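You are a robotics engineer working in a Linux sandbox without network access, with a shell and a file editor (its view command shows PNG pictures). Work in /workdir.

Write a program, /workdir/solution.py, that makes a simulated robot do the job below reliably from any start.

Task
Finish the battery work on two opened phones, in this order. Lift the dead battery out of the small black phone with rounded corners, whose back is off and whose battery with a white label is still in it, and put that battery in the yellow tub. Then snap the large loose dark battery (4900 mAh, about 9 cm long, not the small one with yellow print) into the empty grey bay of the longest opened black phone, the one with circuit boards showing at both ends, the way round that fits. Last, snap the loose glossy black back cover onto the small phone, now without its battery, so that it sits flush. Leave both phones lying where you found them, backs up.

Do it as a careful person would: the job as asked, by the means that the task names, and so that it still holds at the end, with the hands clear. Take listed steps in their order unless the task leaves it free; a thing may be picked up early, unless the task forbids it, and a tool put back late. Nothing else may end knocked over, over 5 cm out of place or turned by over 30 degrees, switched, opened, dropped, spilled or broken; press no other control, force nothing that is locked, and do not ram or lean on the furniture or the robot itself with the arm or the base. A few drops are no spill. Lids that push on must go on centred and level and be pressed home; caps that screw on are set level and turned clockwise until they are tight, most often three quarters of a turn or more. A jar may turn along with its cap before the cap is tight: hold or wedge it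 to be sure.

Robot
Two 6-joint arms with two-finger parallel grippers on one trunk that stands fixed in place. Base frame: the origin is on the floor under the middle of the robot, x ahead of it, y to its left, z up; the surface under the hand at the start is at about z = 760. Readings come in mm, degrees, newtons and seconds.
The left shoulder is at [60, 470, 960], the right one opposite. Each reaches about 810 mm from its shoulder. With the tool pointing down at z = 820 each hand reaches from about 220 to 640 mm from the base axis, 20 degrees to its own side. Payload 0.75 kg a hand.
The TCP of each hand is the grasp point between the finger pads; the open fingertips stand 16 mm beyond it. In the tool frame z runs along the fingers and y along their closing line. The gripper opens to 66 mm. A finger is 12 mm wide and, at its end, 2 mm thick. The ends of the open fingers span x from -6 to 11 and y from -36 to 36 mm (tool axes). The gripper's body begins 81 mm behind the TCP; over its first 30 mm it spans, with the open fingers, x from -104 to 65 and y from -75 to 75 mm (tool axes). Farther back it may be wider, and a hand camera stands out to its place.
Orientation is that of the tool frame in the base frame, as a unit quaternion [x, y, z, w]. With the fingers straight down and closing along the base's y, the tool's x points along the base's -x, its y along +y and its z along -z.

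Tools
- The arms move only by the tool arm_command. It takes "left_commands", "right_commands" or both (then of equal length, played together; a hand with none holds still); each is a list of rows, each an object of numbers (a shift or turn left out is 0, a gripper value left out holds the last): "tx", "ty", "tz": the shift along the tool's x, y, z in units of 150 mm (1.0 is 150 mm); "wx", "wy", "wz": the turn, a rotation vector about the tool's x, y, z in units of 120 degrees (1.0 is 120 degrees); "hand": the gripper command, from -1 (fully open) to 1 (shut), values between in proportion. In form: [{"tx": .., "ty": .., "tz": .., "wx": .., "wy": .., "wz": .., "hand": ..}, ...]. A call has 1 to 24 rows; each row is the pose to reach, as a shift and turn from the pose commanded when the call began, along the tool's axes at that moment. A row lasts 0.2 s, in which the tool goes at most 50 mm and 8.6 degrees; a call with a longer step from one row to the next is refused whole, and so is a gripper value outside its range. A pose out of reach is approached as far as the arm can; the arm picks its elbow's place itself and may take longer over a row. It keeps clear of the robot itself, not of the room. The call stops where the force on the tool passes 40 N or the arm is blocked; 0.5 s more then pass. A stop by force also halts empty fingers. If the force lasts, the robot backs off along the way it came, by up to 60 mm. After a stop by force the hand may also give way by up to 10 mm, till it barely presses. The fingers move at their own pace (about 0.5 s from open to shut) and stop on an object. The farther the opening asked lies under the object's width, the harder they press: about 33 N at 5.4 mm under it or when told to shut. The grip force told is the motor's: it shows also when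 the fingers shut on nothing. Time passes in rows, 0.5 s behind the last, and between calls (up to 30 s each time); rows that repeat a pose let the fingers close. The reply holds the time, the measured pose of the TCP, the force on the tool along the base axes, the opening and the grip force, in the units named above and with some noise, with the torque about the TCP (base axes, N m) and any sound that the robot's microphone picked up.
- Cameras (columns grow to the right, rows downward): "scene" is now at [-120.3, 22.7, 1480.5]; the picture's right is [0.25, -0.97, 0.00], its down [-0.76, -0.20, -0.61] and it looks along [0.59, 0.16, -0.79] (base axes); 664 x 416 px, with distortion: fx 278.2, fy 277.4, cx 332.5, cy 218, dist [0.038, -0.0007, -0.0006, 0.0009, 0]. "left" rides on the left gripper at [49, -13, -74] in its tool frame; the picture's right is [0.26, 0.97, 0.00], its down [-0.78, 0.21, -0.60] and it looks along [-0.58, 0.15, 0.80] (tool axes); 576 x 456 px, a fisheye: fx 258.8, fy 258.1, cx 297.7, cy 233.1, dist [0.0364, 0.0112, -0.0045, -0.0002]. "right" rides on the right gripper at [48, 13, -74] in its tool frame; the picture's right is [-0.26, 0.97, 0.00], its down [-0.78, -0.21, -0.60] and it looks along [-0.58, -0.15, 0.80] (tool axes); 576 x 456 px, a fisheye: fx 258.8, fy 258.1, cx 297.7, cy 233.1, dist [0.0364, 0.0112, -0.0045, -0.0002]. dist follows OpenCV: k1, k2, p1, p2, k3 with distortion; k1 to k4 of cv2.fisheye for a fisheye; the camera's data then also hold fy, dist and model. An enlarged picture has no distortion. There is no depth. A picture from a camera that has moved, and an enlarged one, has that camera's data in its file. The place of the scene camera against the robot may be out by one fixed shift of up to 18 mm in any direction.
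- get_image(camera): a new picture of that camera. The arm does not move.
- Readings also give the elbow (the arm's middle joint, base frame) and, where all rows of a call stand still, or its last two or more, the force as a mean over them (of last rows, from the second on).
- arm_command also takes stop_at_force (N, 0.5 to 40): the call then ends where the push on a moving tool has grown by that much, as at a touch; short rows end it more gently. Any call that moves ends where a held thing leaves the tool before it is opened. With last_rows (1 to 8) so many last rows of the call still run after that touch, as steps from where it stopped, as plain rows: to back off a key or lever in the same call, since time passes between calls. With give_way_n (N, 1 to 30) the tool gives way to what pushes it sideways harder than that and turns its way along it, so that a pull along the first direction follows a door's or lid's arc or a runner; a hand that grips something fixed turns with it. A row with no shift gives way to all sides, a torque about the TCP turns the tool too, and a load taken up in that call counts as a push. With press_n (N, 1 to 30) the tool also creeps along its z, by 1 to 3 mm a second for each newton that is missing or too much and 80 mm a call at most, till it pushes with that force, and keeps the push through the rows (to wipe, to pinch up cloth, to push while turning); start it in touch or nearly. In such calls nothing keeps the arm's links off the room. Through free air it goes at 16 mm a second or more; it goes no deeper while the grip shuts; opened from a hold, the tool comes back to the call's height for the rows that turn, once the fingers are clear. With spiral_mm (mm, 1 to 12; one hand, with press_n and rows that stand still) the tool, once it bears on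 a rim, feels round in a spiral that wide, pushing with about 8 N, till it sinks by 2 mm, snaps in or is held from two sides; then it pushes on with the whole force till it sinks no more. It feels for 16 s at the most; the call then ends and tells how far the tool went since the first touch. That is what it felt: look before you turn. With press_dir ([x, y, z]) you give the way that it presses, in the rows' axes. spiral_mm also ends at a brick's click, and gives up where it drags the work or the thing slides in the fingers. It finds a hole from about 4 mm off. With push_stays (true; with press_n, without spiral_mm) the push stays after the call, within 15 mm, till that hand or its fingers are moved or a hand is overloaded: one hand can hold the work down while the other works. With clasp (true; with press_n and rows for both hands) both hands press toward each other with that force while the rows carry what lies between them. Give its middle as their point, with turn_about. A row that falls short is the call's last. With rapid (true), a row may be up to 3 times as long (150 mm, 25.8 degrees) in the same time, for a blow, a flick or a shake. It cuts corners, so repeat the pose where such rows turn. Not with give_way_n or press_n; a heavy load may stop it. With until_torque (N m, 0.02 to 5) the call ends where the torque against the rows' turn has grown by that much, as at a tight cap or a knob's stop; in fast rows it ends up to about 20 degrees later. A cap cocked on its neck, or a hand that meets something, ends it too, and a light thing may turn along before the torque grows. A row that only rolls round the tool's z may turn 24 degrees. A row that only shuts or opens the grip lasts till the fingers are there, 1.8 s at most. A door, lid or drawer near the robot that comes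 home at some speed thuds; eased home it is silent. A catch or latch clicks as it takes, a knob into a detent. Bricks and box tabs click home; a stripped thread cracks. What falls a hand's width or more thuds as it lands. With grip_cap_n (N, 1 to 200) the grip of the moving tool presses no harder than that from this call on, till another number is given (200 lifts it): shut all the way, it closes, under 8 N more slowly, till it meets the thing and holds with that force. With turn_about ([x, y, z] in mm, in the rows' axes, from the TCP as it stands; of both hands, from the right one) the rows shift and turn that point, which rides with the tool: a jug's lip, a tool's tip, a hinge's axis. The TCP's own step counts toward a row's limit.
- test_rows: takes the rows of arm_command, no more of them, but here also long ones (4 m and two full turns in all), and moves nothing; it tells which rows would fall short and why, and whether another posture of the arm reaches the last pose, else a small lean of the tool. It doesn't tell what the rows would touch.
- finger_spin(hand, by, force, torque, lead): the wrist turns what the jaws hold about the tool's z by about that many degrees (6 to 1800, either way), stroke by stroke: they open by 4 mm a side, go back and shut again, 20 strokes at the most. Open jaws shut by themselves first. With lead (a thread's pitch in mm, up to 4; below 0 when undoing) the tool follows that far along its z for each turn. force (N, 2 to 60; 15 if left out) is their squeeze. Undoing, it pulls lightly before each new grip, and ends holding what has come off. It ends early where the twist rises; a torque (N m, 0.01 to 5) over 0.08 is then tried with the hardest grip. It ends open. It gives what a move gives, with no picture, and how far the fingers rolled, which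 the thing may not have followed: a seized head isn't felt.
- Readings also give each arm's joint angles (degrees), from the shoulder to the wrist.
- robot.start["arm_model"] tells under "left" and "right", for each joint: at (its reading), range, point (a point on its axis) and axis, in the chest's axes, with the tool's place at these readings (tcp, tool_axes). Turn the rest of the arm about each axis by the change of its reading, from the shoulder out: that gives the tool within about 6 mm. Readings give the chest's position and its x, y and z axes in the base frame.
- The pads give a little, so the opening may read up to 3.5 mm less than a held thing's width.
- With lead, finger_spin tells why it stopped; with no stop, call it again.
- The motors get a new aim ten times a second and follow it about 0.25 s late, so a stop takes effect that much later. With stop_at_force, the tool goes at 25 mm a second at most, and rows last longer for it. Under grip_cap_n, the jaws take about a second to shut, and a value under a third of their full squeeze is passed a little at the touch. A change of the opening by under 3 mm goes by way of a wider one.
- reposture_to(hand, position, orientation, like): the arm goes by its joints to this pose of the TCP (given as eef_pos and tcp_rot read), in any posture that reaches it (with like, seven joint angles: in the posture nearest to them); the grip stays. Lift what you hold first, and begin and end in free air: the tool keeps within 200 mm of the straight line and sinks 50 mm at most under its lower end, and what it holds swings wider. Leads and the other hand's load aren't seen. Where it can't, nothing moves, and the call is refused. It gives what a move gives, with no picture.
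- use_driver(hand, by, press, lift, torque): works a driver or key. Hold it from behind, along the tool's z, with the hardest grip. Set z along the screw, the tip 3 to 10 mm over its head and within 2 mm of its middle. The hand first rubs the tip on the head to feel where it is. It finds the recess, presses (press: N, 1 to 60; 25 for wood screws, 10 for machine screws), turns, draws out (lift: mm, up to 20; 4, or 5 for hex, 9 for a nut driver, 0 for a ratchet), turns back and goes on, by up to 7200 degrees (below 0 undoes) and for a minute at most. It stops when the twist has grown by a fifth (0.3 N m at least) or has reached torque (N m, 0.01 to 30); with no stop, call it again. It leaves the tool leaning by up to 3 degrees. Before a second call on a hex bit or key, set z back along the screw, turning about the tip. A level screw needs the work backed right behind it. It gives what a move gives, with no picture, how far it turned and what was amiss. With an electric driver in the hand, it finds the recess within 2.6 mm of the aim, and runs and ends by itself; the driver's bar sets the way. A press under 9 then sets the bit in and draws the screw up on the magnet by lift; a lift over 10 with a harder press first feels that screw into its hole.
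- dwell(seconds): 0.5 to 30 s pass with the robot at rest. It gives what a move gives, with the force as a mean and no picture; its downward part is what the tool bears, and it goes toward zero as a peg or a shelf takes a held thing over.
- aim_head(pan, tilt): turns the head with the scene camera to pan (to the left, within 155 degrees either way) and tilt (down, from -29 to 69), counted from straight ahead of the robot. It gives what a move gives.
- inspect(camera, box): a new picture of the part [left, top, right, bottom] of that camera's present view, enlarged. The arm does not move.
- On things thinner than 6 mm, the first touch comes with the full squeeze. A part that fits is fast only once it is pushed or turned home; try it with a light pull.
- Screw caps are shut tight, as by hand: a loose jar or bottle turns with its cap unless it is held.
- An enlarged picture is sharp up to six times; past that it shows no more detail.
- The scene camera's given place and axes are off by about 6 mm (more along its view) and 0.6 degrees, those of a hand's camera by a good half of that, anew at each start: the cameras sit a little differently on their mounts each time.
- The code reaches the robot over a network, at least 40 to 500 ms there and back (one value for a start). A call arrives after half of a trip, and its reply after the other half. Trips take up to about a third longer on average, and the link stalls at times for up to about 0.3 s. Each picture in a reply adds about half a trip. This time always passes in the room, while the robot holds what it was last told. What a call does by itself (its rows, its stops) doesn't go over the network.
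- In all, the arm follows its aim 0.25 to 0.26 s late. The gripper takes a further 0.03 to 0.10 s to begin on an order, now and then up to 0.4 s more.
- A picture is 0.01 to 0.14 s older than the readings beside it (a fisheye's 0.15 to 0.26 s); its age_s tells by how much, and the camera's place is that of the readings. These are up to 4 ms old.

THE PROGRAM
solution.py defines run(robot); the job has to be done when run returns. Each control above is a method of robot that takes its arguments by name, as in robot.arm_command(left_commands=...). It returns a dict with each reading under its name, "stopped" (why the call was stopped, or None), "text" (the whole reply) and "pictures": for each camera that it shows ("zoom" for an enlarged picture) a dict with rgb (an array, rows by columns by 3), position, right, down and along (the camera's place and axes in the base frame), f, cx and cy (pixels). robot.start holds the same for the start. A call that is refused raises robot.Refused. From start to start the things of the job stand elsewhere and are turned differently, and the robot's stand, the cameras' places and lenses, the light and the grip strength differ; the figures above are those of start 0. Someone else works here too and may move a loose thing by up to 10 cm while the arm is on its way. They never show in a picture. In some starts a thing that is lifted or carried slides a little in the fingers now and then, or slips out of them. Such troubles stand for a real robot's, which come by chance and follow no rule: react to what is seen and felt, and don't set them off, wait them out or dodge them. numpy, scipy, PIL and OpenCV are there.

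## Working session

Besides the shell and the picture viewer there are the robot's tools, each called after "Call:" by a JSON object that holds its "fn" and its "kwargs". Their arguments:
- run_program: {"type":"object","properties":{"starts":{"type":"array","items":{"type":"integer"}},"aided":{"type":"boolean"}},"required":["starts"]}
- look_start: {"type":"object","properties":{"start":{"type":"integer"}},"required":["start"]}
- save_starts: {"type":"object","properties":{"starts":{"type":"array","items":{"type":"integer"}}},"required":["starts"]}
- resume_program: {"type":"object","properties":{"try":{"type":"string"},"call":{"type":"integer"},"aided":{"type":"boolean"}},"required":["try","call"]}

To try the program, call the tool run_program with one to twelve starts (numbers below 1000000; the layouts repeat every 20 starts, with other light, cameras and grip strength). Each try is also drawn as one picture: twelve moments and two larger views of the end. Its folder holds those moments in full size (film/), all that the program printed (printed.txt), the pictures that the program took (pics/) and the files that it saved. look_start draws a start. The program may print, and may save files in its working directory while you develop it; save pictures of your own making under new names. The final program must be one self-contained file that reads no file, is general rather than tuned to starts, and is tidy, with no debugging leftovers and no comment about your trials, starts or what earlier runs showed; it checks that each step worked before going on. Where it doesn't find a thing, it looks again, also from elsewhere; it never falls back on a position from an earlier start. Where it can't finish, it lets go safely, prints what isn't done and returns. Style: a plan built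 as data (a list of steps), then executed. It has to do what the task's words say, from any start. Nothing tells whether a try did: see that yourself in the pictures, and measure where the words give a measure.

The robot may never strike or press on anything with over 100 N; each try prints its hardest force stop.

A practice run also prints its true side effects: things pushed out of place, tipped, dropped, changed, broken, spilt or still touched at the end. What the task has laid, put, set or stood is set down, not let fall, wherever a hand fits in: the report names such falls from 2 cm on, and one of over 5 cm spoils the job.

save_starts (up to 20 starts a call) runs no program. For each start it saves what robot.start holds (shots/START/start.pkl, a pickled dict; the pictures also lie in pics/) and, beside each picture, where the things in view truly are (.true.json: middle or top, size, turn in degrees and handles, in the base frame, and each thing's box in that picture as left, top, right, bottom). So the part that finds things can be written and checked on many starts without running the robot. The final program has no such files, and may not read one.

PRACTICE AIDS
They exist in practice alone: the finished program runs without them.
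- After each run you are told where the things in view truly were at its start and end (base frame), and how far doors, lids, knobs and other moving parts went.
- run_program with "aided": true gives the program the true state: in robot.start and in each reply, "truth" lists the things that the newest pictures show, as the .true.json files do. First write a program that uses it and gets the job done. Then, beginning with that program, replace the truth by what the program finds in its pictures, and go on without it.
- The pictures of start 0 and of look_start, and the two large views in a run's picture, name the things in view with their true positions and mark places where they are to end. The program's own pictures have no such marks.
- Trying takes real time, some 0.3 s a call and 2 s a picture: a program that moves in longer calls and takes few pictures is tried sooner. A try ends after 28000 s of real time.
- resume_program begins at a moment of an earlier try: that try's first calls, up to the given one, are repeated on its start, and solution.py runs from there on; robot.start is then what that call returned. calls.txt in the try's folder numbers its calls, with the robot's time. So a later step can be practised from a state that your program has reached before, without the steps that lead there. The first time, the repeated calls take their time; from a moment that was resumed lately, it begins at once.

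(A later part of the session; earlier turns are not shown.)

```bash
cd /workdir && ls && wc -l src/*.py && cat src/a_head.py src/b_vision.py
```

```text
__pycache__
an1.py
an2.py
an3.py
an4.py
ba.py
build.sh
cal.pkl
cal.py
cal2.py
cases.txt
core.py
dev.py
dev_solution.py
ed.py
edge0.py
ex.py
fcal.py
lib0.py
loc0.py
mont.py
o.txt
pics
plot.py
poses7.pkl
rep.py
runs
shots
solution.py
src
src_old
start0
t0.py
t1.py
t2.py
t3.py
t4.py
tab.py
v
vis0.py
   65 src/a_head.py
  207 src/b_vision.py
   70 src/c_things.py
   94 src/d_bench.py
  229 src/e_arm.py
  224 src/f_work.py
  313 src/g_steps.py
 1202 total
"""Battery work on two opened phones."""
from copy import copy
from dataclasses import dataclass
from itertools import cycle, product

import cv2
import numpy as np
from numpy.linalg import inv, norm
from scipy import fft
from scipy.spatial.transform import Rotation

TABLE_Z = 760.0
ATTEMPTS = 8        # at each step of the plan


class Trouble(Exception):
    """A step did not go as planned."""


# ---------------------------------------------------------------- poses (4 x 4, mm, degrees)

def pose(position=(0, 0, 0), turn=(0, 0, 0)):
    """The pose with this position and rotation vector."""
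    matrix = np.eye(4)
    matrix[:3, :3] = Rotation.from_rotvec(turn, degrees=True).as_matrix()
    matrix[:3, 3] = position
    return matrix


def flat(x, y, z, yaw):
    return pose((x, y, z), (0, 0, yaw))


def turn_of(matrix):
    return Rotation.from_matrix(matrix[:3, :3]).as_rotvec(degrees=True)


def yaw_of(matrix):
    return np.degrees(np.arctan2(matrix[1, 0], matrix[0, 0]))


def moved(matrix, step):
    """A pose shifted by step[:3] and turned on the spot by step[3:], both in the outer axes."""
    result = pose(turn=step[3:]) @ matrix
    result[:3, 3] = matrix[:3, 3] + step[:3]
    return result


def raised(matrix, height):
    return pose((0, 0, height)) @ matrix


def gap(goal, now):
    """The step that moved() needs to bring now to goal."""
    return np.r_[goal[:3, 3] - now[:3, 3], turn_of(goal[:3, :3] @ now[:3, :3].T)]


def carry(matrix, points):
    return points @ matrix[:3, :3].T + matrix[:3, 3]


def unit(vectors):
    return vectors / (norm(vectors, axis=-1, keepdims=True) + 1e-12)


# ---------------------------------------------------------------- pictures

def blur(image, sigma):
    return cv2.GaussianBlur(image, (0, 0), sigma)


def sample(image, pixels):
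    pixels = np.clip(pixels, -1e4, 1e4).astype(np.float32)
    return cv2.remap(image, pixels[..., 0], pixels[..., 1], cv2.INTER_LINEAR, borderMode=cv2.BORDER_REPLICATE)


class View:
    """An enlarged picture. `told` is the camera's pose as read, `pose` the best estimate of the true one."""

    def __init__(self, picture):
        self.rgb = blur(np.asarray(picture["rgb"], np.float32).clip(0), 0.6)
        self.f = picture["f"]
        self.centre = np.array([picture["cx"], picture["cy"]]) - 0.5
        axes = np.array([picture["right"], picture["down"], picture["along"]]).T
        self.told = self.pose = pose(picture["position"], turn_of(axes))
        self.open = np.zeros(self.rgb.shape[:2], np.uint8)
        self.open[4:-4, 4:-4] = 1

    def project(self, points):
        local = carry(inv(self.pose), points)
        return self.f * local[..., :2] / np.maximum(local[..., 2:], 1.0) + self.centre

    def shows(self, pixels):
        index = np.clip(np.round(pixels), 0, np.array(self.open.shape[::-1]) - 1).astype(int)
        return self.open[index[..., 1], index[..., 0]] > 0

    def laid(self, at, height):
        """A pose laid level and slid along the line of sight till it lies at this height over the bench."""
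        sight = at[:3, 3] - self.pose[:3, 3]
        return flat(*(at[:3, 3] + sight * (TABLE_Z + height - at[2, 3]) / sight[2]), yaw_of(at))

    def posed(self, at):
        other = copy(self)
        other.pose = at
        return other

    def without(self, solids):
        """The same view, blind where these solids (each given by its corners) show in it."""
        rest = copy(self)
        rest.open = self.open.copy()
        for corners in solids:
            pixels = np.round(self.project(corners).clip(-2e4, 2e4)).astype(np.int32)
            cv2.fillConvexPoly(rest.open, cv2.convexHull(pixels), 0)
        return rest


def stitch(tiles):
    """One picture from overlapping enlarged pictures of a camera that stood still."""
    f = np.mean([tile["f"] for tile in tiles])
    corners = [(np.array([(0, 0), tile["rgb"].shape[1::-1]]) - (tile["cx"] - 0.5, tile["cy"] - 0.5)) * f / tile["f"]
               for tile in tiles]
    low, high = np.min(corners, axis=(0, 1)), np.max(corners, axis=(0, 1))
    size = tuple(int(v) for v in high - low)
    total, weight = np.zeros((*size[::-1], 3), np.float32), np.zeros(size[::-1], np.float32)
    for tile, corner in zip(tiles, corners):
        warp = np.c_[np.eye(2) * f / tile["f"], corner[0] - low]
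        ramps = [np.minimum(np.arange(n), np.arange(n)[::-1]).clip(2, 30) - 2 for n in tile["rgb"].shape[:2]]
        share = cv2.warpAffine(np.outer(*ramps).astype(np.float32), warp, size)
        image = cv2.warpAffine(tile["rgb"].astype(np.float32), warp, size, flags=cv2.INTER_CUBIC)
        both = (share > 0) & (weight > 0)
        if both.any():
            image *= np.median((total[both].sum(1) / weight[both] + 1) / (image[both].sum(1) + 1))
        total += image * share[..., None]
        weight += share
    rgb = total / np.maximum(weight, 1e-6)[..., None]
    return dict(tiles[0], f=f, cx=0.5 - low[0], cy=0.5 - low[1], rgb=rgb)


# ---------------------------------------------------------------- edge models

LIGHTER, DARKER, EITHER = 1, -1, 0      # the inside of an outline against its outside


def outline(x, y, z, width, length, corner, shade, bulge=0.0, spacing=1.5):
    """Points round a level rounded rectangle, as rows of place (3), direction (3), shade and bulge.

    The bulge is the radius of a rounded side, whose silhouette depends on the line of sight.
    """
    points, normals = [], []
    for side in range(4):
        out = np.round([np.cos(side * np.pi / 2), np.sin(side * np.pi / 2)])
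        along = np.array([-out[1], out[0]])
        reach, half = np.roll([width / 2, length / 2], side)
        half -= corner
        count = int(np.ceil(2 * half / spacing - 0.8))
        for share in (np.arange(count) + 0.5) / max(count, 1):
            points.append(out * reach + along * half * (2 * share - 1))
            normals.append(out)
        count = int(corner * np.pi / 2 / spacing)
        for angle in (np.arange(count) + 0.5) / max(count, 1) * np.pi / 2:
            normals.append(out * np.cos(angle) + along * np.sin(angle))
            points.append(out * (reach - corner) + along * half + normals[-1] * corner)
    return np.array([(x + p[0], y + p[1], z, -n[1], n[0], 0, shade, bulge) for p, n in zip(points, normals)])


def edge_points(view, edges, at):
    """Places and directions of a model's edges as this view sees them."""
    points, directions = carry(at, edges[:, :3]), edges[:, 3:6] @ at[:3, :3].T
    grazing = unit(np.cross(points - view.pose[:3, 3], directions))
    return points + edges[:, 7:] * (grazing - np.cross(directions, at[:3, 2])), directions


def match_edges(view, edges, at, reach):
    """Looks up to `reach` pixels across each model edge for an edge in the picture.

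    Gives the points, the pixels per mm of their shifts, the misses in pixels, the weights and which are in view.
    """
    points, directions = edge_points(view, edges, at)
    pixels = view.project(points)
    along = unit(view.project(points + 0.1 * directions) - pixels)
    across = np.c_[-along[:, 1], along[:, 0]]
    offsets = np.arange(-reach - 1, reach + 1.01, 0.5)
    line = pixels[:, None] + across[:, None] * offsets[:, None]
    profile = np.mean([sample(view.rgb, line + along[:, None] * side) for side in (-1.5, 0, 1.5)], axis=0)
    fall = (profile[:, :-2] - profile[:, 2:]) / np.sqrt(profile.mean(axis=(1, 2), keepdims=True) + 10)
    fall = np.where(edges[:, 6:7] == EITHER, np.sqrt((fall ** 2).mean(2)), fall.mean(2) * edges[:, 6:7])
    before, here, after, offsets = fall[:, :-2], fall[:, 1:-1], fall[:, 2:], offsets[2:-2]
    merit = ((here >= before) & (here > after)) * np.sqrt(here.clip(0)) * np.exp(-0.7 * (offsets / reach) ** 2)
    best = np.arange(len(points)), merit.argmax(1)
    before, here, after = before[best], here[best], after[best]
    miss = offsets[best[1]] + (0.25 * (before - after) / np.minimum(before - 2 * here + after, -1e-6)).clip(-1, 1)
    seen = view.shows(line[:, 0]) & view.shows(line[:, -1])
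    weight = (seen & (merit[best] > 0)) * here ** 4 / (here ** 4 + 0.2 ** 4)
    gain = np.stack([((view.project(points + 0.1 * axis) - pixels) * across).sum(1) * 10 for axis in np.eye(3)], 1)
    return points, gain, miss, weight, seen


def pose_gain(points, gain, centre):
    """Pixels per mm and degree of a step of the whole model about `centre`."""
    return np.c_[gain, np.radians(np.cross(points - centre, gain))]


def robust_step(gain, miss, weight, width, stiffness, strain=0.0):
    """The step that best explains the misses, ignoring those far beyond `width`, against springs to the guess."""
    step = np.zeros(gain.shape[1])
    for scale in (3, 2, 1, 1):
        trust = weight / (1 + ((miss - gain @ step) / (width * scale)) ** 2) ** 2
        step = np.linalg.solve((gain.T * trust) @ gain + np.diag(stiffness),
                               gain.T @ (trust * miss) - stiffness * strain)
    return step


LYING = np.array([30, 30, 1e-3, 1e-3, 1e-3, 30])      # how far a guess may be out, in mm and degrees
PROPPED = np.full(6, 30)
PINCHED = np.array([5, 0.1, 1, 0.2, 5, 0.2])


def agreement(view, edges, at):
    """The share of a model's edges in view that the picture bears out."""
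    _, _, miss, weight, seen = match_edges(view, edges, at, 3)
    return (weight * (np.abs(miss) < 0.9)).sum() / max(seen.sum(), 0.4 * len(edges))


def fit(view, edges, guess, play=LYING, reaches=(6, 4, 2.5, 2)):
    """The pose near `guess` that lays a model's edges on the picture's, and how well they agree."""
    at = guess
    for reach in reaches:
        points, gain, miss, weight, _ = match_edges(view, edges, at, reach)
        at = moved(at, robust_step(pose_gain(points, gain, at[:3, 3]), miss, weight, reach / 3,
                                   1 / np.square(play), gap(at, guess)))
    return at, agreement(view, edges, at)


def search(view, edges, area, cell=1.25):
    """The likeliest poses of a model that lies anywhere in `area` (x from, x to, y from, y to)."""
    level = edges[:, 2].mean()
    x, y = np.mgrid[area[0]:area[1]:cell, area[2]:area[3]:cell]
    pixels = view.project(np.dstack([x, y, np.full(x.shape, TABLE_Z + level)]))
    top = sample(np.sqrt(blur(view.rgb.mean(2), 0.8) + 10), pixels)
    slope = (np.gradient(top, axis=0) + 1j * np.gradient(top, axis=1)) * view.shows(pixels)
    size = np.abs(slope) + 1e-9
    strength = size ** 2 / (size ** 2 + 0.1 ** 2 + blur(size, 3) ** 2)
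    shape = [fft.next_fast_len(n + 40) for n in top.shape]
    soft = np.exp(-2 * np.pi ** 2 * np.add.outer(fft.fftfreq(shape[0]) ** 2, fft.fftfreq(shape[1]) ** 2) * 0.7)
    spectra = [(fft.fft2(strength * (slope / size) ** n, shape) * soft).astype(np.complex64) for n in (1, 2)]
    sight = np.array([x.mean(), y.mean(), TABLE_Z]) - view.pose[:3, 3]
    best, best_yaw = np.zeros(top.shape, np.float32), np.zeros(top.shape)
    for yaw in range(0, 360, 3):
        turn = flat(0, 0, -level, yaw)
        points, inward = carry(turn, edges[:, :3]), edges[:, 3:6] @ turn[:3, :3].T @ (1j, -1, 0)
        cells = tuple((np.round((points[:, :2] - points[:, 2:] * sight[:2] / sight[2]) / cell).astype(int) % shape).T)
        total = 0
        for spectrum, value in zip(spectra, (2 * inward * edges[:, 6], inward ** 2 * (edges[:, 6] == EITHER))):
            stamp = np.zeros(shape, np.complex64)
            np.add.at(stamp, cells, value)
            total = total + spectrum * fft.fft2(stamp).conj()
        score = fft.ifft2(total).real[:top.shape[0], :top.shape[1]]
        best_yaw[score > best] = yaw
        best = np.maximum(best, score)
    peaks = np.argsort(-best * (best == cv2.dilate(best, np.ones((5, 5)))), axis=None)[:16]
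    return [flat(x.flat[i], y.flat[i], TABLE_Z, best_yaw.flat[i]) for i in peaks]


def ranked(options):
    """Pairs of something and its merit, the best first."""
    return sorted(options, key=lambda option: -option[1])


def best_of(options):
    return ranked(options)[0]
```

```bash
cd /workdir && cat src/c_things.py src/d_bench.py src/e_arm.py
```

```text
# ---------------------------------------------------------------- the things of the job

@dataclass(frozen=True, eq=False)
class Thing:
    """Its frame lies in the middle of its underside: x across it, y toward its head, z up."""
    name: str
    size: tuple
    floors: tuple       # the heights at which a loose part may lie level on or in it
    edges: np.ndarray

    def corners(self, at, margin=0.0):
        width, length, height = self.size
        box = product((-width / 2 - margin, width / 2 + margin), (-length / 2 - margin, length / 2 + margin),
                      (0, height))
        return carry(at, np.array(list(box)))

    def footprint(self, at):
        return carry(at, outline(0, 0, 0, *self.size[:2], 0, EITHER, spacing=8)[:, :3])

    def beside(self, at, points):
        """How far the points lie outside it, seen from above."""
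        beyond = np.abs(carry(inv(at), points)[..., :2]) - np.array(self.size[:2]) / 2
        return norm(beyond.clip(0), axis=-1) + beyond.max(-1).clip(max=0)

    def distance(self, at, points, inside=False):
        """How near the points come to it, or to its wall from the inside; less than zero if they strike it."""
        beside = -self.beside(at, points) - 3 if inside else self.beside(at, points)
        beyond = np.c_[beside, points[:, 2] - at[2, 3] - self.size[2]]
        return (norm(beyond.clip(0), axis=1) + beyond.max(1).clip(max=0)).min()


SMALL_PHONE = Thing("small phone", (56, 121, 4.2), (4.2, 5.2), np.vstack([
    outline(0, 0, 3.6, 55.2, 120.1, 11.9, EITHER),
    outline(8.1, 30.1, 4.1, 20.3, 16.3, 1.6, LIGHTER),         # card holder
    outline(0, -12, 4.3, 44.2, 58.2, 1.5, LIGHTER)]))          # battery bed
BATTERY_BED = pose((0, -12, 4.2))
DEAD_BATTERY = Thing("dead battery", (42, 55, 4.2), (), np.vstack([
    outline(0, 0, 4.0, 42, 55, 2, EITHER, spacing=3),
    outline(0, 4.0, 4.2, 24.2, 10.2, 0.5, LIGHTER),            # label
    outline(0, -21, 4.2, 41, 6.2, 0.5, LIGHTER)]))             # hatched band
COVER = Thing("back cover", (57, 122, 6), (), np.vstack([
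    outline(0, 0, 0.9, 56.1, 121, 12.1, EITHER, bulge=3.6, spacing=2.5),
    outline(-14.85, 44.95, 6, 10.7, 12.2, 3.9, LIGHTER, spacing=0.8),     # camera ring
    outline(-15, 45, 6, 5.9, 5.9, 2.95, DARKER, spacing=0.7),
    outline(6.4, 46, 6, 17, 1.1, 0, LIGHTER),                  # speaker slit
    outline(-2, -24.85, 6, 17.6, 2.5, 0, LIGHTER, spacing=0.8)]))     # maker's name
NEW_BATTERY = Thing("large battery", (62, 88, 4.5), (), np.vstack([
    outline(0, 0, 4.4, 62.2, 88.3, 2.8, EITHER),
    outline(-11.1, -38, 4.6, 10.85, 12.3, 0.5, LIGHTER, spacing=1),   # contact tab
    outline(3, -10, 4.4, 9.54, 9.54, 4.77, LIGHTER, spacing=1),       # printed symbols
    outline(-25, -13, 4.4, 5.3, 5.3, 2.65, LIGHTER, spacing=1),
    outline(15.15, 28, 4.4, 5.7, 5.7, 2, LIGHTER, spacing=1)]))
LONG_PHONE = Thing("long phone", (74, 163, 7.6), (3, 4, 7.6), np.vstack([
    outline(0, 0, 7.6, 74.2, 163.3, 9.4, EITHER, spacing=3),   # rim
    outline(0, 0, 7.5, 69.85, 158.9, 7.5, EITHER, spacing=3),
    outline(-2, -11, 3, 62.85, 88.7, 2.7, LIGHTER, spacing=2),  # bay
    outline(0, -68.1, 5, 65.2, 19.1, 3.3, LIGHTER, spacing=2),  # lower board and its parts
    outline(-21, -66, 7.1, 17.2, 13.3, 2.3, LIGHTER),
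    outline(-3, -71, 7.5, 10.2, 8.3, 1.6, LIGHTER),
    outline(-14, 72, 7.5, 15.3, 8.3, 2.2, LIGHTER),            # parts of the main board
    outline(-24, 39, 7.4, 12.2, 6.2, 0.5, LIGHTER),
    outline(3, 61, 7.25, 11.3, 12.35, 2.9, LIGHTER),
    outline(3, 40, 7.2, 7.2, 11.35, 2.3, LIGHTER),
    outline(-5, 39, 7.3, 3.9, 9.2, 1.6, LIGHTER),
    outline(20.1, 36, 6.7, 11.1, 4.2, 0.5, LIGHTER)]))
TUB = Thing("yellow tub", (120, 90, 60), (2,), np.vstack([
    outline(0, 0, 60, 120, 90, 10, EITHER, spacing=2),
    outline(0, 0, 60, 116, 86, 8, EITHER, spacing=2)]))


# ---------------------------------------------------------------- where a camera truly is

def level_camera(view, places):
    """Corrects the height and tilt of the scene camera so that the things show in their known sizes."""
    places = dict(places)
    for reach in (4, 3, 2, 2):
        gains, misses, weights = [], [], []
        for n, (thing, at) in enumerate(places.items()):
            points, gain, miss, weight, _ = match_edges(view, thing.edges, at, reach)
            full = np.zeros((len(miss), 3 + 3 * len(places)))
            full[:, :3] = -pose_gain(points, gain, view.pose[:3, 3])[:, 2:5]
            full[:, 3 * n + 3:3 * n + 6] = pose_gain(points, gain, at[:3, 3])[:, (0, 1, 5)]
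            gains.append(full), misses.append(miss), weights.append(weight)
        stiffness = np.r_[1e-4, 0.05, 0.05, np.full(3 * len(places), 1e-6)]
        steps = robust_step(np.vstack(gains), np.concatenate(misses), np.concatenate(weights), reach / 3, stiffness)
        view.pose = moved(view.pose, np.r_[0, 0, steps[:3], 0])
        for thing, (x, y, yaw) in zip(places, steps[3:].reshape(-1, 3)):
            places[thing] = moved(places[thing], np.array([x, y, 0, 0, 0, yaw]))
    return places


class Bench:
    """A top view of the bench's grain, 1 mm a cell, from which a hand camera tells its true pose."""
    GROUND = np.dstack([*np.mgrid[50.:800, -700.:600], np.full((750, 1300), TABLE_Z)])

    def __init__(self, view):
        self.map, self.known = self.grain(view, self.GROUND)

    @staticmethod
    def grain(view, ground, allowed=True):
        """The fine pattern of the surface, freed of light and shade, and where it is seen."""
        pixels = view.project(ground)
        seen = view.shows(pixels) & allowed
        mask = seen.astype(np.float32)

        def mean(image, sigma):
            return blur(image * mask, sigma) / (blur(mask, sigma) + 1e-6)

        top = sample(np.log(blur(view.rgb.mean(2), 0.6) + 30), pixels)
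        detail = (mean(top, 0.9) - mean(top, 3)) * mask
        return detail / np.sqrt(mean(detail ** 2, 3) + 0.006 ** 2), seen

    def window(self, view):
        height = view.pose[2, 3] - TABLE_Z
        middle = carry(view.pose, np.array([0, -0.35, 0.94]) * height) - self.GROUND[0, 0]
        radius = np.clip(1.15 * height, 130, 230)
        return tuple(slice(max(int(c - radius), 0), max(int(c + radius), 50)) for c in middle[:2])

    def match_patches(self, view, reach, half=16):
        """The camera's rough pose, from patches of grain found up to `reach` mm from where they were expected."""
        window = self.window(view)
        ground = self.GROUND[window]
        grain, seen = self.grain(view, ground)
        grain, known = blur(grain, 1.0), blur(self.map[window], 1.0)
        pairs = []
        for i, j in product(*(range(half, n - half, 14) for n in grain.shape)):
            patch = np.s_[i - half:i + half + 1, j - half:j + half + 1]
            if seen[patch].mean() > 0.8 and grain[patch].std() > 0.15:
                i0, j0 = max(i - half - reach, 0), max(j - half - reach, 0)
                near = known[i0:i + half + reach + 1, j0:j + half + reach + 1]
                _, score, _, (dj, di) = cv2.minMaxLoc(cv2.matchTemplate(near, grain[patch], cv2.TM_CCOEFF_NORMED))
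                if 0.55 < score < 0.9999:
                    pairs.append((ground[i, j], ground[i0 + di + half, j0 + dj + half]))
        if len(pairs) < 10:
            return view.pose
        expected, found = np.array(pairs).transpose(1, 0, 2)
        good = cv2.findHomography(expected[:, :2], found[:, :2], cv2.RANSAC, 1.5, maxIters=4000)[1].ravel() > 0
        if good.sum() < 10:
            return view.pose
        back = inv(view.pose)
        rays = carry(back, expected[good])
        _, turn, shift = cv2.solvePnP(found[good], rays[:, :2] / rays[:, 2:], np.eye(3), None,
                                      np.radians(turn_of(back)), back[:3, 3].copy(), True)
        return inv(pose(shift.ravel(), np.degrees(turn.ravel())))

    def align(self, view):
        """The camera's exact pose, from a rough one, and the area in mm2 over which the grain agrees."""
        window = self.window(view)
        ground, known = self.GROUND[window], self.map[window]
        for _ in range(12):
            grain, seen = self.grain(view, ground, self.known[window])
            likeness = blur(grain * known, 4) / np.sqrt(blur(grain ** 2, 4) * blur(known ** 2 * seen, 4) + 1e-3)
            use = (cv2.erode(seen.astype(np.uint8), np.ones((7, 7))) > 0) & (likeness > 0.6)
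            points, sight = ground[use], ground[use] - view.pose[:3, 3]
            slope = np.stack([part[use] for part in np.gradient((grain + known) / 2)], 1)
            gain = pose_gain(points, np.c_[slope, -(slope * sight[:, :2]).sum(1) / sight[:, 2]], view.pose[:3, 3])
            weight = (likeness[use] - 0.6) / (1.1 - likeness[use]) * unit(sight)[:, 2] ** 2
            step = np.linalg.solve((gain.T * weight) @ gain + 0.01 * np.eye(6), gain.T @ (weight * (grain - known)[use]))
            view.pose = moved(view.pose, step)
            if np.abs(step).max() < 0.02:
                break
        return view.pose, (likeness[use] > 0.8).sum()


# ---------------------------------------------------------------- the hands

TIP = pose((2.5, 0, 16), (0, 180, 0))     # between the fingertips: x away from the camera, z up the fingers


def finger_edges(opening):
    """The outlines of both fingertips as their camera sees them, in the form that outline() gives."""
    rows = []
    for side in (1, -1):
        corners = (np.array([(-7.7, 7.85, 14), (-5, 1.38, 0), (-5, -0.21, 0), (5, -0.21, 0), (10.44, 1.25, 16)])
                   + (0, opening / 2, 0)) * (1, side, 1)
        for a, b, count in zip(corners, corners[1:], (14, 1, 12, 14)):
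            rows += [(*point, *unit(b - a) * side, DARKER, 0) for point in np.linspace(a, b, count + 2)[1:-1]]
    return np.array(rows)


def finger_solids(opening):
    corners = np.array([(-7, -1.5, -1), (7, -1.5, -1), (-7, 3, -1), (-21, 37, 70), (31, 3, 70), (-21, 3, 70)])
    return [(corners + (0, opening / 2, 0)) * (1, side, 1) for side in (1, -1)]


def hand_points(opening):
    """Points on the outside of the fingers, their rail, the camera and the motor, in the tip frame."""
    z, heights = np.arange(0, 91, 4), (0, 30, 50, 65)
    outer = opening / 2 + np.interp(z, heights, (1.6, 15, 22, 25))
    fingers = [np.c_[np.interp(z, heights, x), outer * side, z]
               for x in ((-5, -11, -15, -23), (5, 16, 23, 30)) for side in (1, -1)]
    body = [outline(x, 0, height, width, length, 0, EITHER, spacing=10)[:, :3]
            for x, height, width, length in ((0, 90, 50, 150), (-47, 84, 24, 60), (90, 110, 50, 70))]
    return np.vstack(fingers + body)


def find_fingers(view, opening):
    """How the fingertips, seen against something bright, lie off their place in a view posed in the tip frame."""
    edges = finger_edges(opening)
    shifts = np.mgrid[-13:14, -13:14, -14:15:2].reshape(3, -1).T
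    pixels = view.project(edges[:, :3] + shifts[:, None])
    across = unit(view.project(edges[:, :3] + edges[:, 3:6]) - view.project(edges[:, :3]))[:, ::-1] * (-3, 3)
    image = blur(np.log(view.rgb[..., 0] + 20), 3)
    contrast = (sample(image, pixels + across) - sample(image, pixels - across)).sum(1)
    return fit(view, edges, pose(shifts[contrast.argmax()]), np.array([50, 50, 50, 1, 1, 1]), (12, 8, 5, 3, 3))


class Arm:
    """One soft arm. A joint rests `sag` plus or minus `slack` degrees short of its command; it learns both."""
    JOINTS = [0, 1, 3, 4, 5, 6]
    SLACK = np.array([0.15, 1.1, 0.35, 0.1, 0.25, 0.15])
    GIVE = np.array([0, 0.22, 0.25, 0, 0, 0])       # degrees per N m
    SCATTER = np.array([0.08, 0.15, 0.25, 0.12, 0.25, 0.12])
    CLOSE = np.array([0.5, 0.5, 1.5, 0.7, 0.7, 0.5])   # mm and degrees
    REACH = 575.0                                   # from the shoulder to the wrist

    def __init__(self, robot, side):
        self.robot, self.side = robot, side
        model = robot.start["arm_model"][side]
        self.zero, self.limits, self.pivots, axes = (np.array(model[key])[self.JOINTS]
                                                     for key in ("at", "range", "point", "axis"))
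        self.axes = unit(axes)
        self.chest = pose(robot.start["chest position"], turn_of(np.array(robot.start["chest axes"]).T))
        self.shoulder = carry(self.chest, self.pivots[1])
        self.zero_tip = pose(model["tcp"], turn_of(np.array(model["tool_axes"]).T)) @ TIP
        self.catch = None                       # "snap" or "pop", as a catch was last heard to take or let go
        self.read(robot.start)
        self.command = flat(*self.reading[:3, 3], 0)
        self.mount = inv(self.reading) @ View(robot.start["pictures"][side]).told
        self.error = np.zeros(6)                # from the tip as read to the true tip
        self.sag, self.slack = np.zeros(6), self.SLACK.copy()
        self.doubt = np.array([np.diag([0.2, (0.2 * slack) ** 2]) for slack in self.SLACK])
        self.load = self.hold = None            # the thing held and its pose in the tip frame

    def read(self, reply):
        side = self.side
        angles = np.array(reply[side + "_joint angles"])[self.JOINTS]
        tip, rates = self.forward(angles)
        self.angles = angles + np.linalg.pinv(rates[:3]) @ (reply[side + "_eef_pos"] - (tip @ inv(TIP))[:3, 3])
        self.reading = self.forward(self.angles)[0]
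        self.opening = reply[side + "_gripper_width"]
        self.catch = next((sound for sound in ("snap", "pop") if sound in str(reply.get("heard"))), self.catch)

    @property
    def tip(self):
        return moved(self.reading, self.error)

    def forward(self, angles):
        """The tip's pose at these joint angles, and its step for a degree of each joint."""
        link, pivots, axes = self.chest, [], []
        for pivot, axis, angle in zip(self.pivots, self.axes, angles - self.zero):
            pivots.append(carry(link, pivot))
            axes.append(link[:3, :3] @ axis)
            link = link @ pose(pivot, axis * angle)
            link[:3, 3] -= link[:3, :3] @ pivot
        tip = link @ self.zero_tip
        return tip, np.c_[np.radians(np.cross(axes, tip[:3, 3] - pivots)), axes].T

    def solve(self, goal, angles):
        """The joint angles near `angles` that bring the true tip to `goal`."""
        reading = moved(goal, -self.error)
        for _ in range(40):
            tip, rates = self.forward(angles)
            step = np.linalg.solve(rates.T @ rates + 1e-4 * np.eye(6), rates.T @ gap(reading, tip))
            angles = angles + step / max(1, np.abs(step).max() / 20)
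            if np.abs(step).max() < 0.01:
                return np.r_[angles[:5], (angles[5] + 180) % 360 - 180]
        raise Trouble(f"the {self.side} hand cannot reach {goal[:3, 3].round()}")

    def stretch(self, goal):
        wrist = carry(moved(goal, -self.error) @ inv(self.zero_tip), self.pivots[4])
        return norm(wrist - self.shoulder)

    def reaches(self, goal, spare=12):
        """Whether the tip gets to `goal` with every joint that many degrees from its stops."""
        if self.stretch(goal) > self.REACH:
            return False
        try:
            angles = self.solve(goal, self.angles)
        except Trouble:
            return False
        return bool(np.all((angles > self.limits[:, 0] + spare) & (angles < self.limits[:, 1] - spare)))

    def leaning(self, goal):
        """The pose leant about the tip, toward the shoulder, as far as it takes to bring the wrist within reach."""
        axis = unit(np.cross(goal[:3, 3] - self.shoulder, (0, 0, 1)))
        for angle in range(32):
            leant = moved(goal, np.r_[0, 0, 0, axis * angle])
            if self.stretch(leant) < self.REACH:
                break
        return leant

    def path(self, goal, angles, pace=25.0):
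        """Joint angles, a row each, on the straight way from `angles` to `goal`, starting and ending gently."""
        reading, rates = self.forward(angles)
        start, end = moved(reading, self.error), self.solve(goal, angles)
        if np.any(end != end.clip(*self.limits.T)):
            raise Trouble(f"the {self.side} hand cannot turn to {goal[:3, 3].round()}")
        tilt = np.cross(start[:3, 2], goal[:3, 2])
        step = np.r_[gap(goal, start)[:3], unit(tilt) * np.degrees(np.arcsin(norm(tilt)))]
        roll = yaw_of(inv(moved(start, step)) @ goal)
        roll += 360 * round((rates[5] @ (end - angles) - roll) / 360)      # the way round that the wrist allows
        length = norm(step[:3]) / pace
        count = int(max(length, np.sqrt(10 * length), norm(step[3:]) / 4, abs(roll) / 5.5)) + 1
        rows = [angles]
        for share in (1 - np.cos(np.arange(1, count + 1) * np.pi / count)) / 2:
            rows.append(self.solve(moved(start, step * share) @ flat(0, 0, 0, roll * share), rows[-1]))
        return rows[1:]

    def call(self, rows):
        reply = self.robot.arm_command(**{self.side + "_commands": rows})
        self.read(reply)
        if reply["stopped"]:
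            self.command = self.reading
            self.doubt[:, 0, 0] += 0.1
            raise Trouble(reply["stopped"])

    def send(self, aims):
        """Commands these joint angles, a row each."""
        poses = [self.command]
        for aim in aims:
            last = poses[-1]
            step = gap(self.forward(aim)[0], last)
            parts = int(max(norm(step[:3]) / 46, norm(step[3:]) / 8.4)) + 1
            poses += [moved(last, step * (n + 1) / parts) for n in range(parts)]
        for first in range(1, len(poses), 24):
            steps = [TIP @ inv(self.command) @ at @ inv(TIP) for at in poses[first:first + 24]]
            numbers = [np.r_[step[:3, 3] / 150, turn_of(step) / 120].tolist() for step in steps]
            self.call([dict(zip(("tx", "ty", "tz", "wx", "wy", "wz"), row)) for row in numbers])
            self.command = poses[first + len(steps) - 1]

    def move(self, goal, free=True):
        """Takes the true tip straight to `goal`, leading each joint by its slack, and lets the joints rest there."""
        path = [self.angles, *self.path(goal, self.angles)]
        ways = np.sign(np.diff(path, axis=0)) * (np.ptp(path, axis=0) > 0.02)
        aims = path[1:] + self.sag + ways * self.slack
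        self.send([*aims, aims[-1], aims[-1], aims[-1], path[-1] + self.sag])
        if free:
            self.learn(aims[-1] - self.angles, ways[-1], self.angles - path[0])

    def nudge(self, goal):
        """A small correction, made by as few joints as will do, since each joint that moves adds its scatter."""
        miss, rates = gap(goal, self.tip) / self.CLOSE, self.forward(self.angles)[1] / self.CLOSE[:, None]
        choices = []
        for used in product((0, 1), repeat=6):
            step = np.linalg.pinv(rates * used) @ miss * used
            cost = norm(miss - rates @ step) ** 2 + 0.3 * norm(rates * used * self.SCATTER) ** 2 + 0.1 * step @ step
            choices.append((step, -cost))
        step = best_of(choices)[0]
        before, rest = self.angles, self.angles + step + self.sag
        aim = rest + np.sign(step) * self.slack
        self.send([aim, aim, aim, rest])
        self.learn(aim - self.angles, np.sign(step), self.angles - before)

    def hover(self, goal):
        """Goes to `goal` and nudges the tip till it is close."""
        self.move(goal)
        for tries in range(8):
            if np.all(np.abs(gap(goal, self.tip)) < (1.3 + 0.1 * tries) * self.CLOSE):
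                return
            self.nudge(goal)

    def lower(self, goal):
        """Goes down to `goal`, or till the hand or its load rests on something."""
        for depth in (1.5, 2, 3):
            before = self.tip[2, 3]
            self.move(raised(goal, -depth), free=False)
            if self.tip[2, 3] < goal[2, 3] + 1.3 or self.tip[2, 3] > before - 0.4:
                return

    def bear(self, force):
        """Bears straight down with about this force on what the hand touches, and eases off again."""
        rates = self.forward(self.angles)[1]
        rest, down = self.angles + self.sag, np.linalg.solve(rates, (0, 0, -1, 0, 0, 0))
        push = np.sign(down) * self.slack * (0, 1, 0, 0, 0, 0) - self.GIVE * np.degrees(rates[2]) * force / 1000
        self.send([rest + push * share for share in (0.33, 0.67, 1, 1, 1, 1, 0)])

    def learn(self, leads, ways, travel):
        """Updates each joint's sag and slack (a Kalman filter) from how far it stayed behind its command."""
        self.doubt += np.diag([0.01 ** 2 + (0.01 * norm(travel[:3])) ** 2, (0.0005 * norm(travel[:3])) ** 2])
        for n, (lead, way) in enumerate(zip(leads, ways)):
            surprise = lead - self.sag[n] - way * self.slack[n]
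            if way * travel[n] > 0.05 or way * surprise > 0:
                spread = self.doubt[n] @ (1, way)
                gain = spread / (spread @ (1, way) + self.SCATTER[n] ** 2)
                self.sag[n] += gain[0] * surprise
                self.slack[n] = np.clip(self.slack[n] + gain[1] * surprise, 0, 2.5 * self.SLACK[n])
                self.doubt[n] -= np.outer(gain, spread)

    def grip(self, opening):
        self.call([{"hand": float(np.clip(1 - opening / 33, -1, 1))}] * 2)
```

```bash
cd /workdir && cat src/f_work.py
```

```text
# ---------------------------------------------------------------- looking and moving

AREA = (130, 660, -560, 400)                        # where things are sought: x from, x to, y from, y to
GAZES = [(-4, 54), (6, 54), (-14, 54), (-4, 47)]    # the head's pan and tilt
HAND_BOX = {"left": [140, 10, 470, 310], "right": [125, 10, 455, 310]}
SURE, FAIR = 0.75, 0.58                             # shares of a thing's edges that a picture bears out


def around(at, radius=170):
    return at[0, 3] - radius, at[0, 3] + radius, at[1, 3] - radius, at[1, 3] + radius


class Cell:
    """The robot at its bench, and what it knows of the things there."""

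    def __init__(self, robot):
        self.robot = robot
        self.arms = [Arm(robot, "left"), Arm(robot, "right")]
        self.things = [TUB, DEAD_BATTERY, LONG_PHONE, SMALL_PHONE, NEW_BATTERY, COVER]
        self.places = {}                    # where each was last seen or left
        self.lost = set(self.things)
        self.gazes = cycle(GAZES)
        self.head_error = self.bench = self.middle = None

    def others(self, *these):
        """The things on the bench but these, with their places."""
        these += tuple(arm.load for arm in self.arms)
        return [(thing, at) for thing, at in self.places.items() if thing not in these]

    def solids(self, *these):
        return [thing.corners(at, 3) for thing, at in self.others(*these)]

    def in_tub(self, at):
        return TUB in self.places and TUB.beside(self.places[TUB], at[:3, 3]) < 0

    def uncovered(self, view, thing):
        """The view, blind where what stands higher may hide a thing."""
        own = self.places.get(thing, flat(0, 0, TABLE_Z, 0))
        return view.without([other.corners(at, 1) for other, at in self.others(thing, *self.lost)
                             if at[2, 3] > own[2, 3] + 2.5 and thing is not TUB or other is TUB and not self.in_tub(own)])

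    def locate(self, view, thing, area=None):
        """Notes where the view shows a thing: near its last place, or else anywhere in `area`. Tells if it does."""
        view, found = self.uncovered(view, thing), (None, 0)
        if thing in self.places:
            near = [self.places[thing] @ pose((x, y, 0)) for x, y in product((0, -2.5, 2.5), repeat=2)]
            found = self.resting(view, thing, near)
        for part in (view.without(self.solids(thing)), view) if area else ():
            if found[1] < SURE:
                found = best_of([found, self.resting(view, thing, search(part, thing.edges, area))])
        if found[1] >= FAIR:
            self.places[thing] = found[0]
            self.lost.discard(thing)
        return found[1] >= FAIR

    def under(self, thing, at):
        """What a loose part lies on or in, wholly or partly, each with how far outside it the part's middle is."""
        return {other: other.beside(place, at[:3, 3]) for other, place in self.others(thing)
                if not thing.floors and other.floors and other.beside(place, thing.footprint(at)).min() < 0}

    def resting(self, view, thing, guesses):
        """The best pose near the guesses: level, or tilted where it lies partly on another thing."""
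        def floors(at):
            return next((other.floors for other, beside in self.under(thing, at).items() if beside < 0), (0,))

        level = ranked(fit(view, thing.edges, view.laid(guess, z)) for guess in guesses for z in floors(guess))
        if self.under(thing, level[0][0]):
            at, score = best_of(fit(view, thing.edges, at, PROPPED, (8, 6, 4, 3, 2, 2)) for at, _ in level[:12:2])
            if score > level[0][1] + 0.12 and -1 < at[2, 3] - TABLE_Z < 25:
                return at, score
        return level[0]

    def turn_head(self):
        pan, tilt = next(self.gazes)
        self.robot.aim_head(pan=pan, tilt=tilt)

    def panorama(self):
        """A sharp picture of the whole bench from the scene camera."""
        whole = self.robot.get_image(camera="scene")["pictures"]["scene"]
        size = np.array(whole["rgb"].shape[1::-1]) * whole["f"] / 1500
        tiles = []
        for place in product((-0.85, 0, 0.85), (-0.42, 0.42)):
            middle = (whole["cx"], whole["cy"]) + size * place
            box = np.r_[middle - size / 2, middle + size / 2].round().astype(int).tolist()
            tiles.append(self.robot.inspect(camera="scene", box=box)["pictures"]["zoom"])
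        return View(stitch(tiles))

    def survey(self):
        """Finds the things from the head, and maps the bench between them."""
        view = self.panorama()
        if self.head_error is None:
            self.calibrate_head(view)
        view.pose = moved(view.told, self.head_error)
        for thing in self.things:
            self.locate(view, thing, AREA)
        self.bench = Bench(view.without(self.solids()))

    def calibrate_head(self, view):
        """Finds the scene camera's true height and tilt from the things that it plainly shows."""
        rough = {thing: best_of(fit(view, thing.edges, view.laid(guess, z))
                                for guess in search(view, thing.edges, AREA) for z in range(-24, 25, 12))
                 for thing in (TUB, LONG_PHONE, SMALL_PHONE, NEW_BATTERY)}
        plain = {thing: at for thing, (at, score) in rough.items() if score > FAIR}
        if len(plain) < 3:
            self.turn_head()
            raise Trouble("the scene camera shows too few of the things")
        rise = np.mean([at[2, 3] for at in plain.values()]) - TABLE_Z
        view.pose = raised(view.pose, -rise)
        self.places = level_camera(view, {thing: view.laid(raised(at, -rise), 0) for thing, at in plain.items()})
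        self.head_error = gap(view.pose, view.told)
        self.middle = flat(min(at[0, 3] for at in self.places.values()), 0, TABLE_Z, 0)

    def calibrate_hand(self, arm):
        """Finds how a hand's camera truly sits, from the fingertips in its picture."""
        arm.grip(40)
        for lean in (21, 28, 15, 36):
            self.park(arm, lean)
            view = View(self.robot.inspect(camera=arm.side, box=[190, 110, 406, 300])["pictures"]["zoom"])
            at, score = find_fingers(view.posed(arm.mount), arm.opening)
            if score > SURE:
                arm.mount = inv(at) @ arm.mount
                return
        raise Trouble(f"the {arm.side} camera does not show its fingertips")

    def look(self, arm):
        """A picture from a hand. It tells where the hand truly is, and how its load lies in the fingers."""
        view = View(self.robot.inspect(camera=arm.side, box=HAND_BOX[arm.side])["pictures"]["zoom"])
        view = view.posed(arm.mount).without(finger_solids(arm.opening))
        if arm.load:
            arm.hold = self.measure_hold(view, arm)
            view = view.without([arm.load.corners(arm.hold, 1.5)])
        view.pose = arm.tip @ arm.mount
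        solids = self.solids()
        for reach in (25, 60):
            rough = view
            for distance in (reach, 8):
                rough = view.posed(self.bench.match_patches(rough.without(solids), distance))
            exact, area = self.bench.align(rough.without(solids))
            if area > 1500:
                arm.error = gap(exact @ inv(arm.mount), arm.reading)
                return view.posed(exact)
        return view

    @staticmethod
    def measure_hold(view, arm):
        found = fit(view, arm.load.edges, arm.hold, PINCHED)
        if found[1] < SURE:
            slips = product((0, -4, 4, -8, 8, -14, 14), [0], (0, -2), [0], (0, -6, 6, -12, 12, -20, 20), [0])
            found = best_of(fit(view, arm.load.edges, moved(arm.hold, np.array(slip)), PINCHED, (8, 6, 4, 3, 2))
                            for slip in slips)
        if found[1] < 0.5 or arm.opening < 35:
            raise Trouble(f"the {arm.load.name} has slipped in the fingers")
        return found[0]

    def see(self, arm, thing):
        """Measures a thing and what it lies on with a hand's camera. Tells if it is about where it was thought."""
        expected, view = self.places[thing], self.look(arm)
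        for other in self.under(thing, expected):
            self.locate(view, other, around(expected))
        if not self.locate(view, thing, around(expected)):
            self.lost.add(thing)
            raise Trouble(f"the {thing.name} does not show where it was")
        return norm(gap(self.places[thing], expected)) < 6

    def find(self, *things):
        """Surveys the bench, and has the hand cameras go over it for what the head does not see."""
        self.survey()
        for arm in self.arms:
            for y, x in product((320, 170, 20), (0, 130)):
                goal = arm.leaning(flat(self.middle[0, 3] + x, np.copysign(y, arm.shoulder[1]), TABLE_Z + 150, 0))
                if self.lost.intersection(things) and arm.reaches(goal):
                    arm.move(goal)
                    view = self.look(arm)
                    for thing in self.lost.intersection(things):
                        self.locate(view, thing, around(goal, 220))
            self.park(arm)
        for thing in self.lost.intersection(things):
            self.turn_head()
            raise Trouble(f"the {thing.name} is not to be seen")

    def clearance(self, points, *ignored):
        return min(thing.distance(at, points) for thing, at in self.others(*ignored))

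    @staticmethod
    def bulk(arm):
        """Points on the outside of a hand and its load, in the tip frame."""
        points = hand_points(arm.opening)
        return np.vstack([points, arm.load.footprint(arm.hold)]) if arm.load else points

    def travel(self, arm, goal):
        """Goes to `goal` clear of the things: straight, else round them, else over them."""
        start, bulk = arm.tip, self.bulk(arm)
        wanted = min(10, *(self.clearance(carry(end, bulk)) - 1 for end in (start, goal)))
        rows = arm.path(goal, arm.angles)
        midway = moved(arm.forward(rows[len(rows) // 2])[0], arm.error)
        aside = unit(np.cross(gap(goal, start)[:3], (0, 0, 1)))

        def over(z):
            return [raised(end, z - end[2, 3]) for end in (start, goal) if end[2, 3] < z - 3] + [goal]

        def room(route):
            path = [arm.angles]
            try:
                for stop in route:
                    path += arm.path(stop, path[-1], pace=12)
            except Trouble:
                return -np.inf
            return self.clearance(np.vstack([carry(moved(arm.forward(row)[0], arm.error), bulk) for row in path]))

        routes = [[goal], over(max(start[2, 3], goal[2, 3])),
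                  *([pose(aside * side) @ midway, goal] for side in (40, -40, 80, -80)), over(TABLE_Z + 85)]
        for stop in next((route for route in routes if room(route) >= wanted), routes[-1]):
            arm.move(stop)

    def park(self, arm, lean=21):
        """Takes a hand straight up, then aside, out of the head's view of the bench."""
        goal = pose((330, np.copysign(390, arm.shoulder[1]), TABLE_Z + 280), (0, -lean, 0))
        if arm.tip[2, 3] < TABLE_Z + 80:
            arm.move(raised(arm.tip, TABLE_Z + 95 - arm.tip[2, 3]))
        step = gap(goal, arm.tip)
        if norm(step[:3]) > 40 or norm(step[3:]) > 4:
            arm.move(goal)
```

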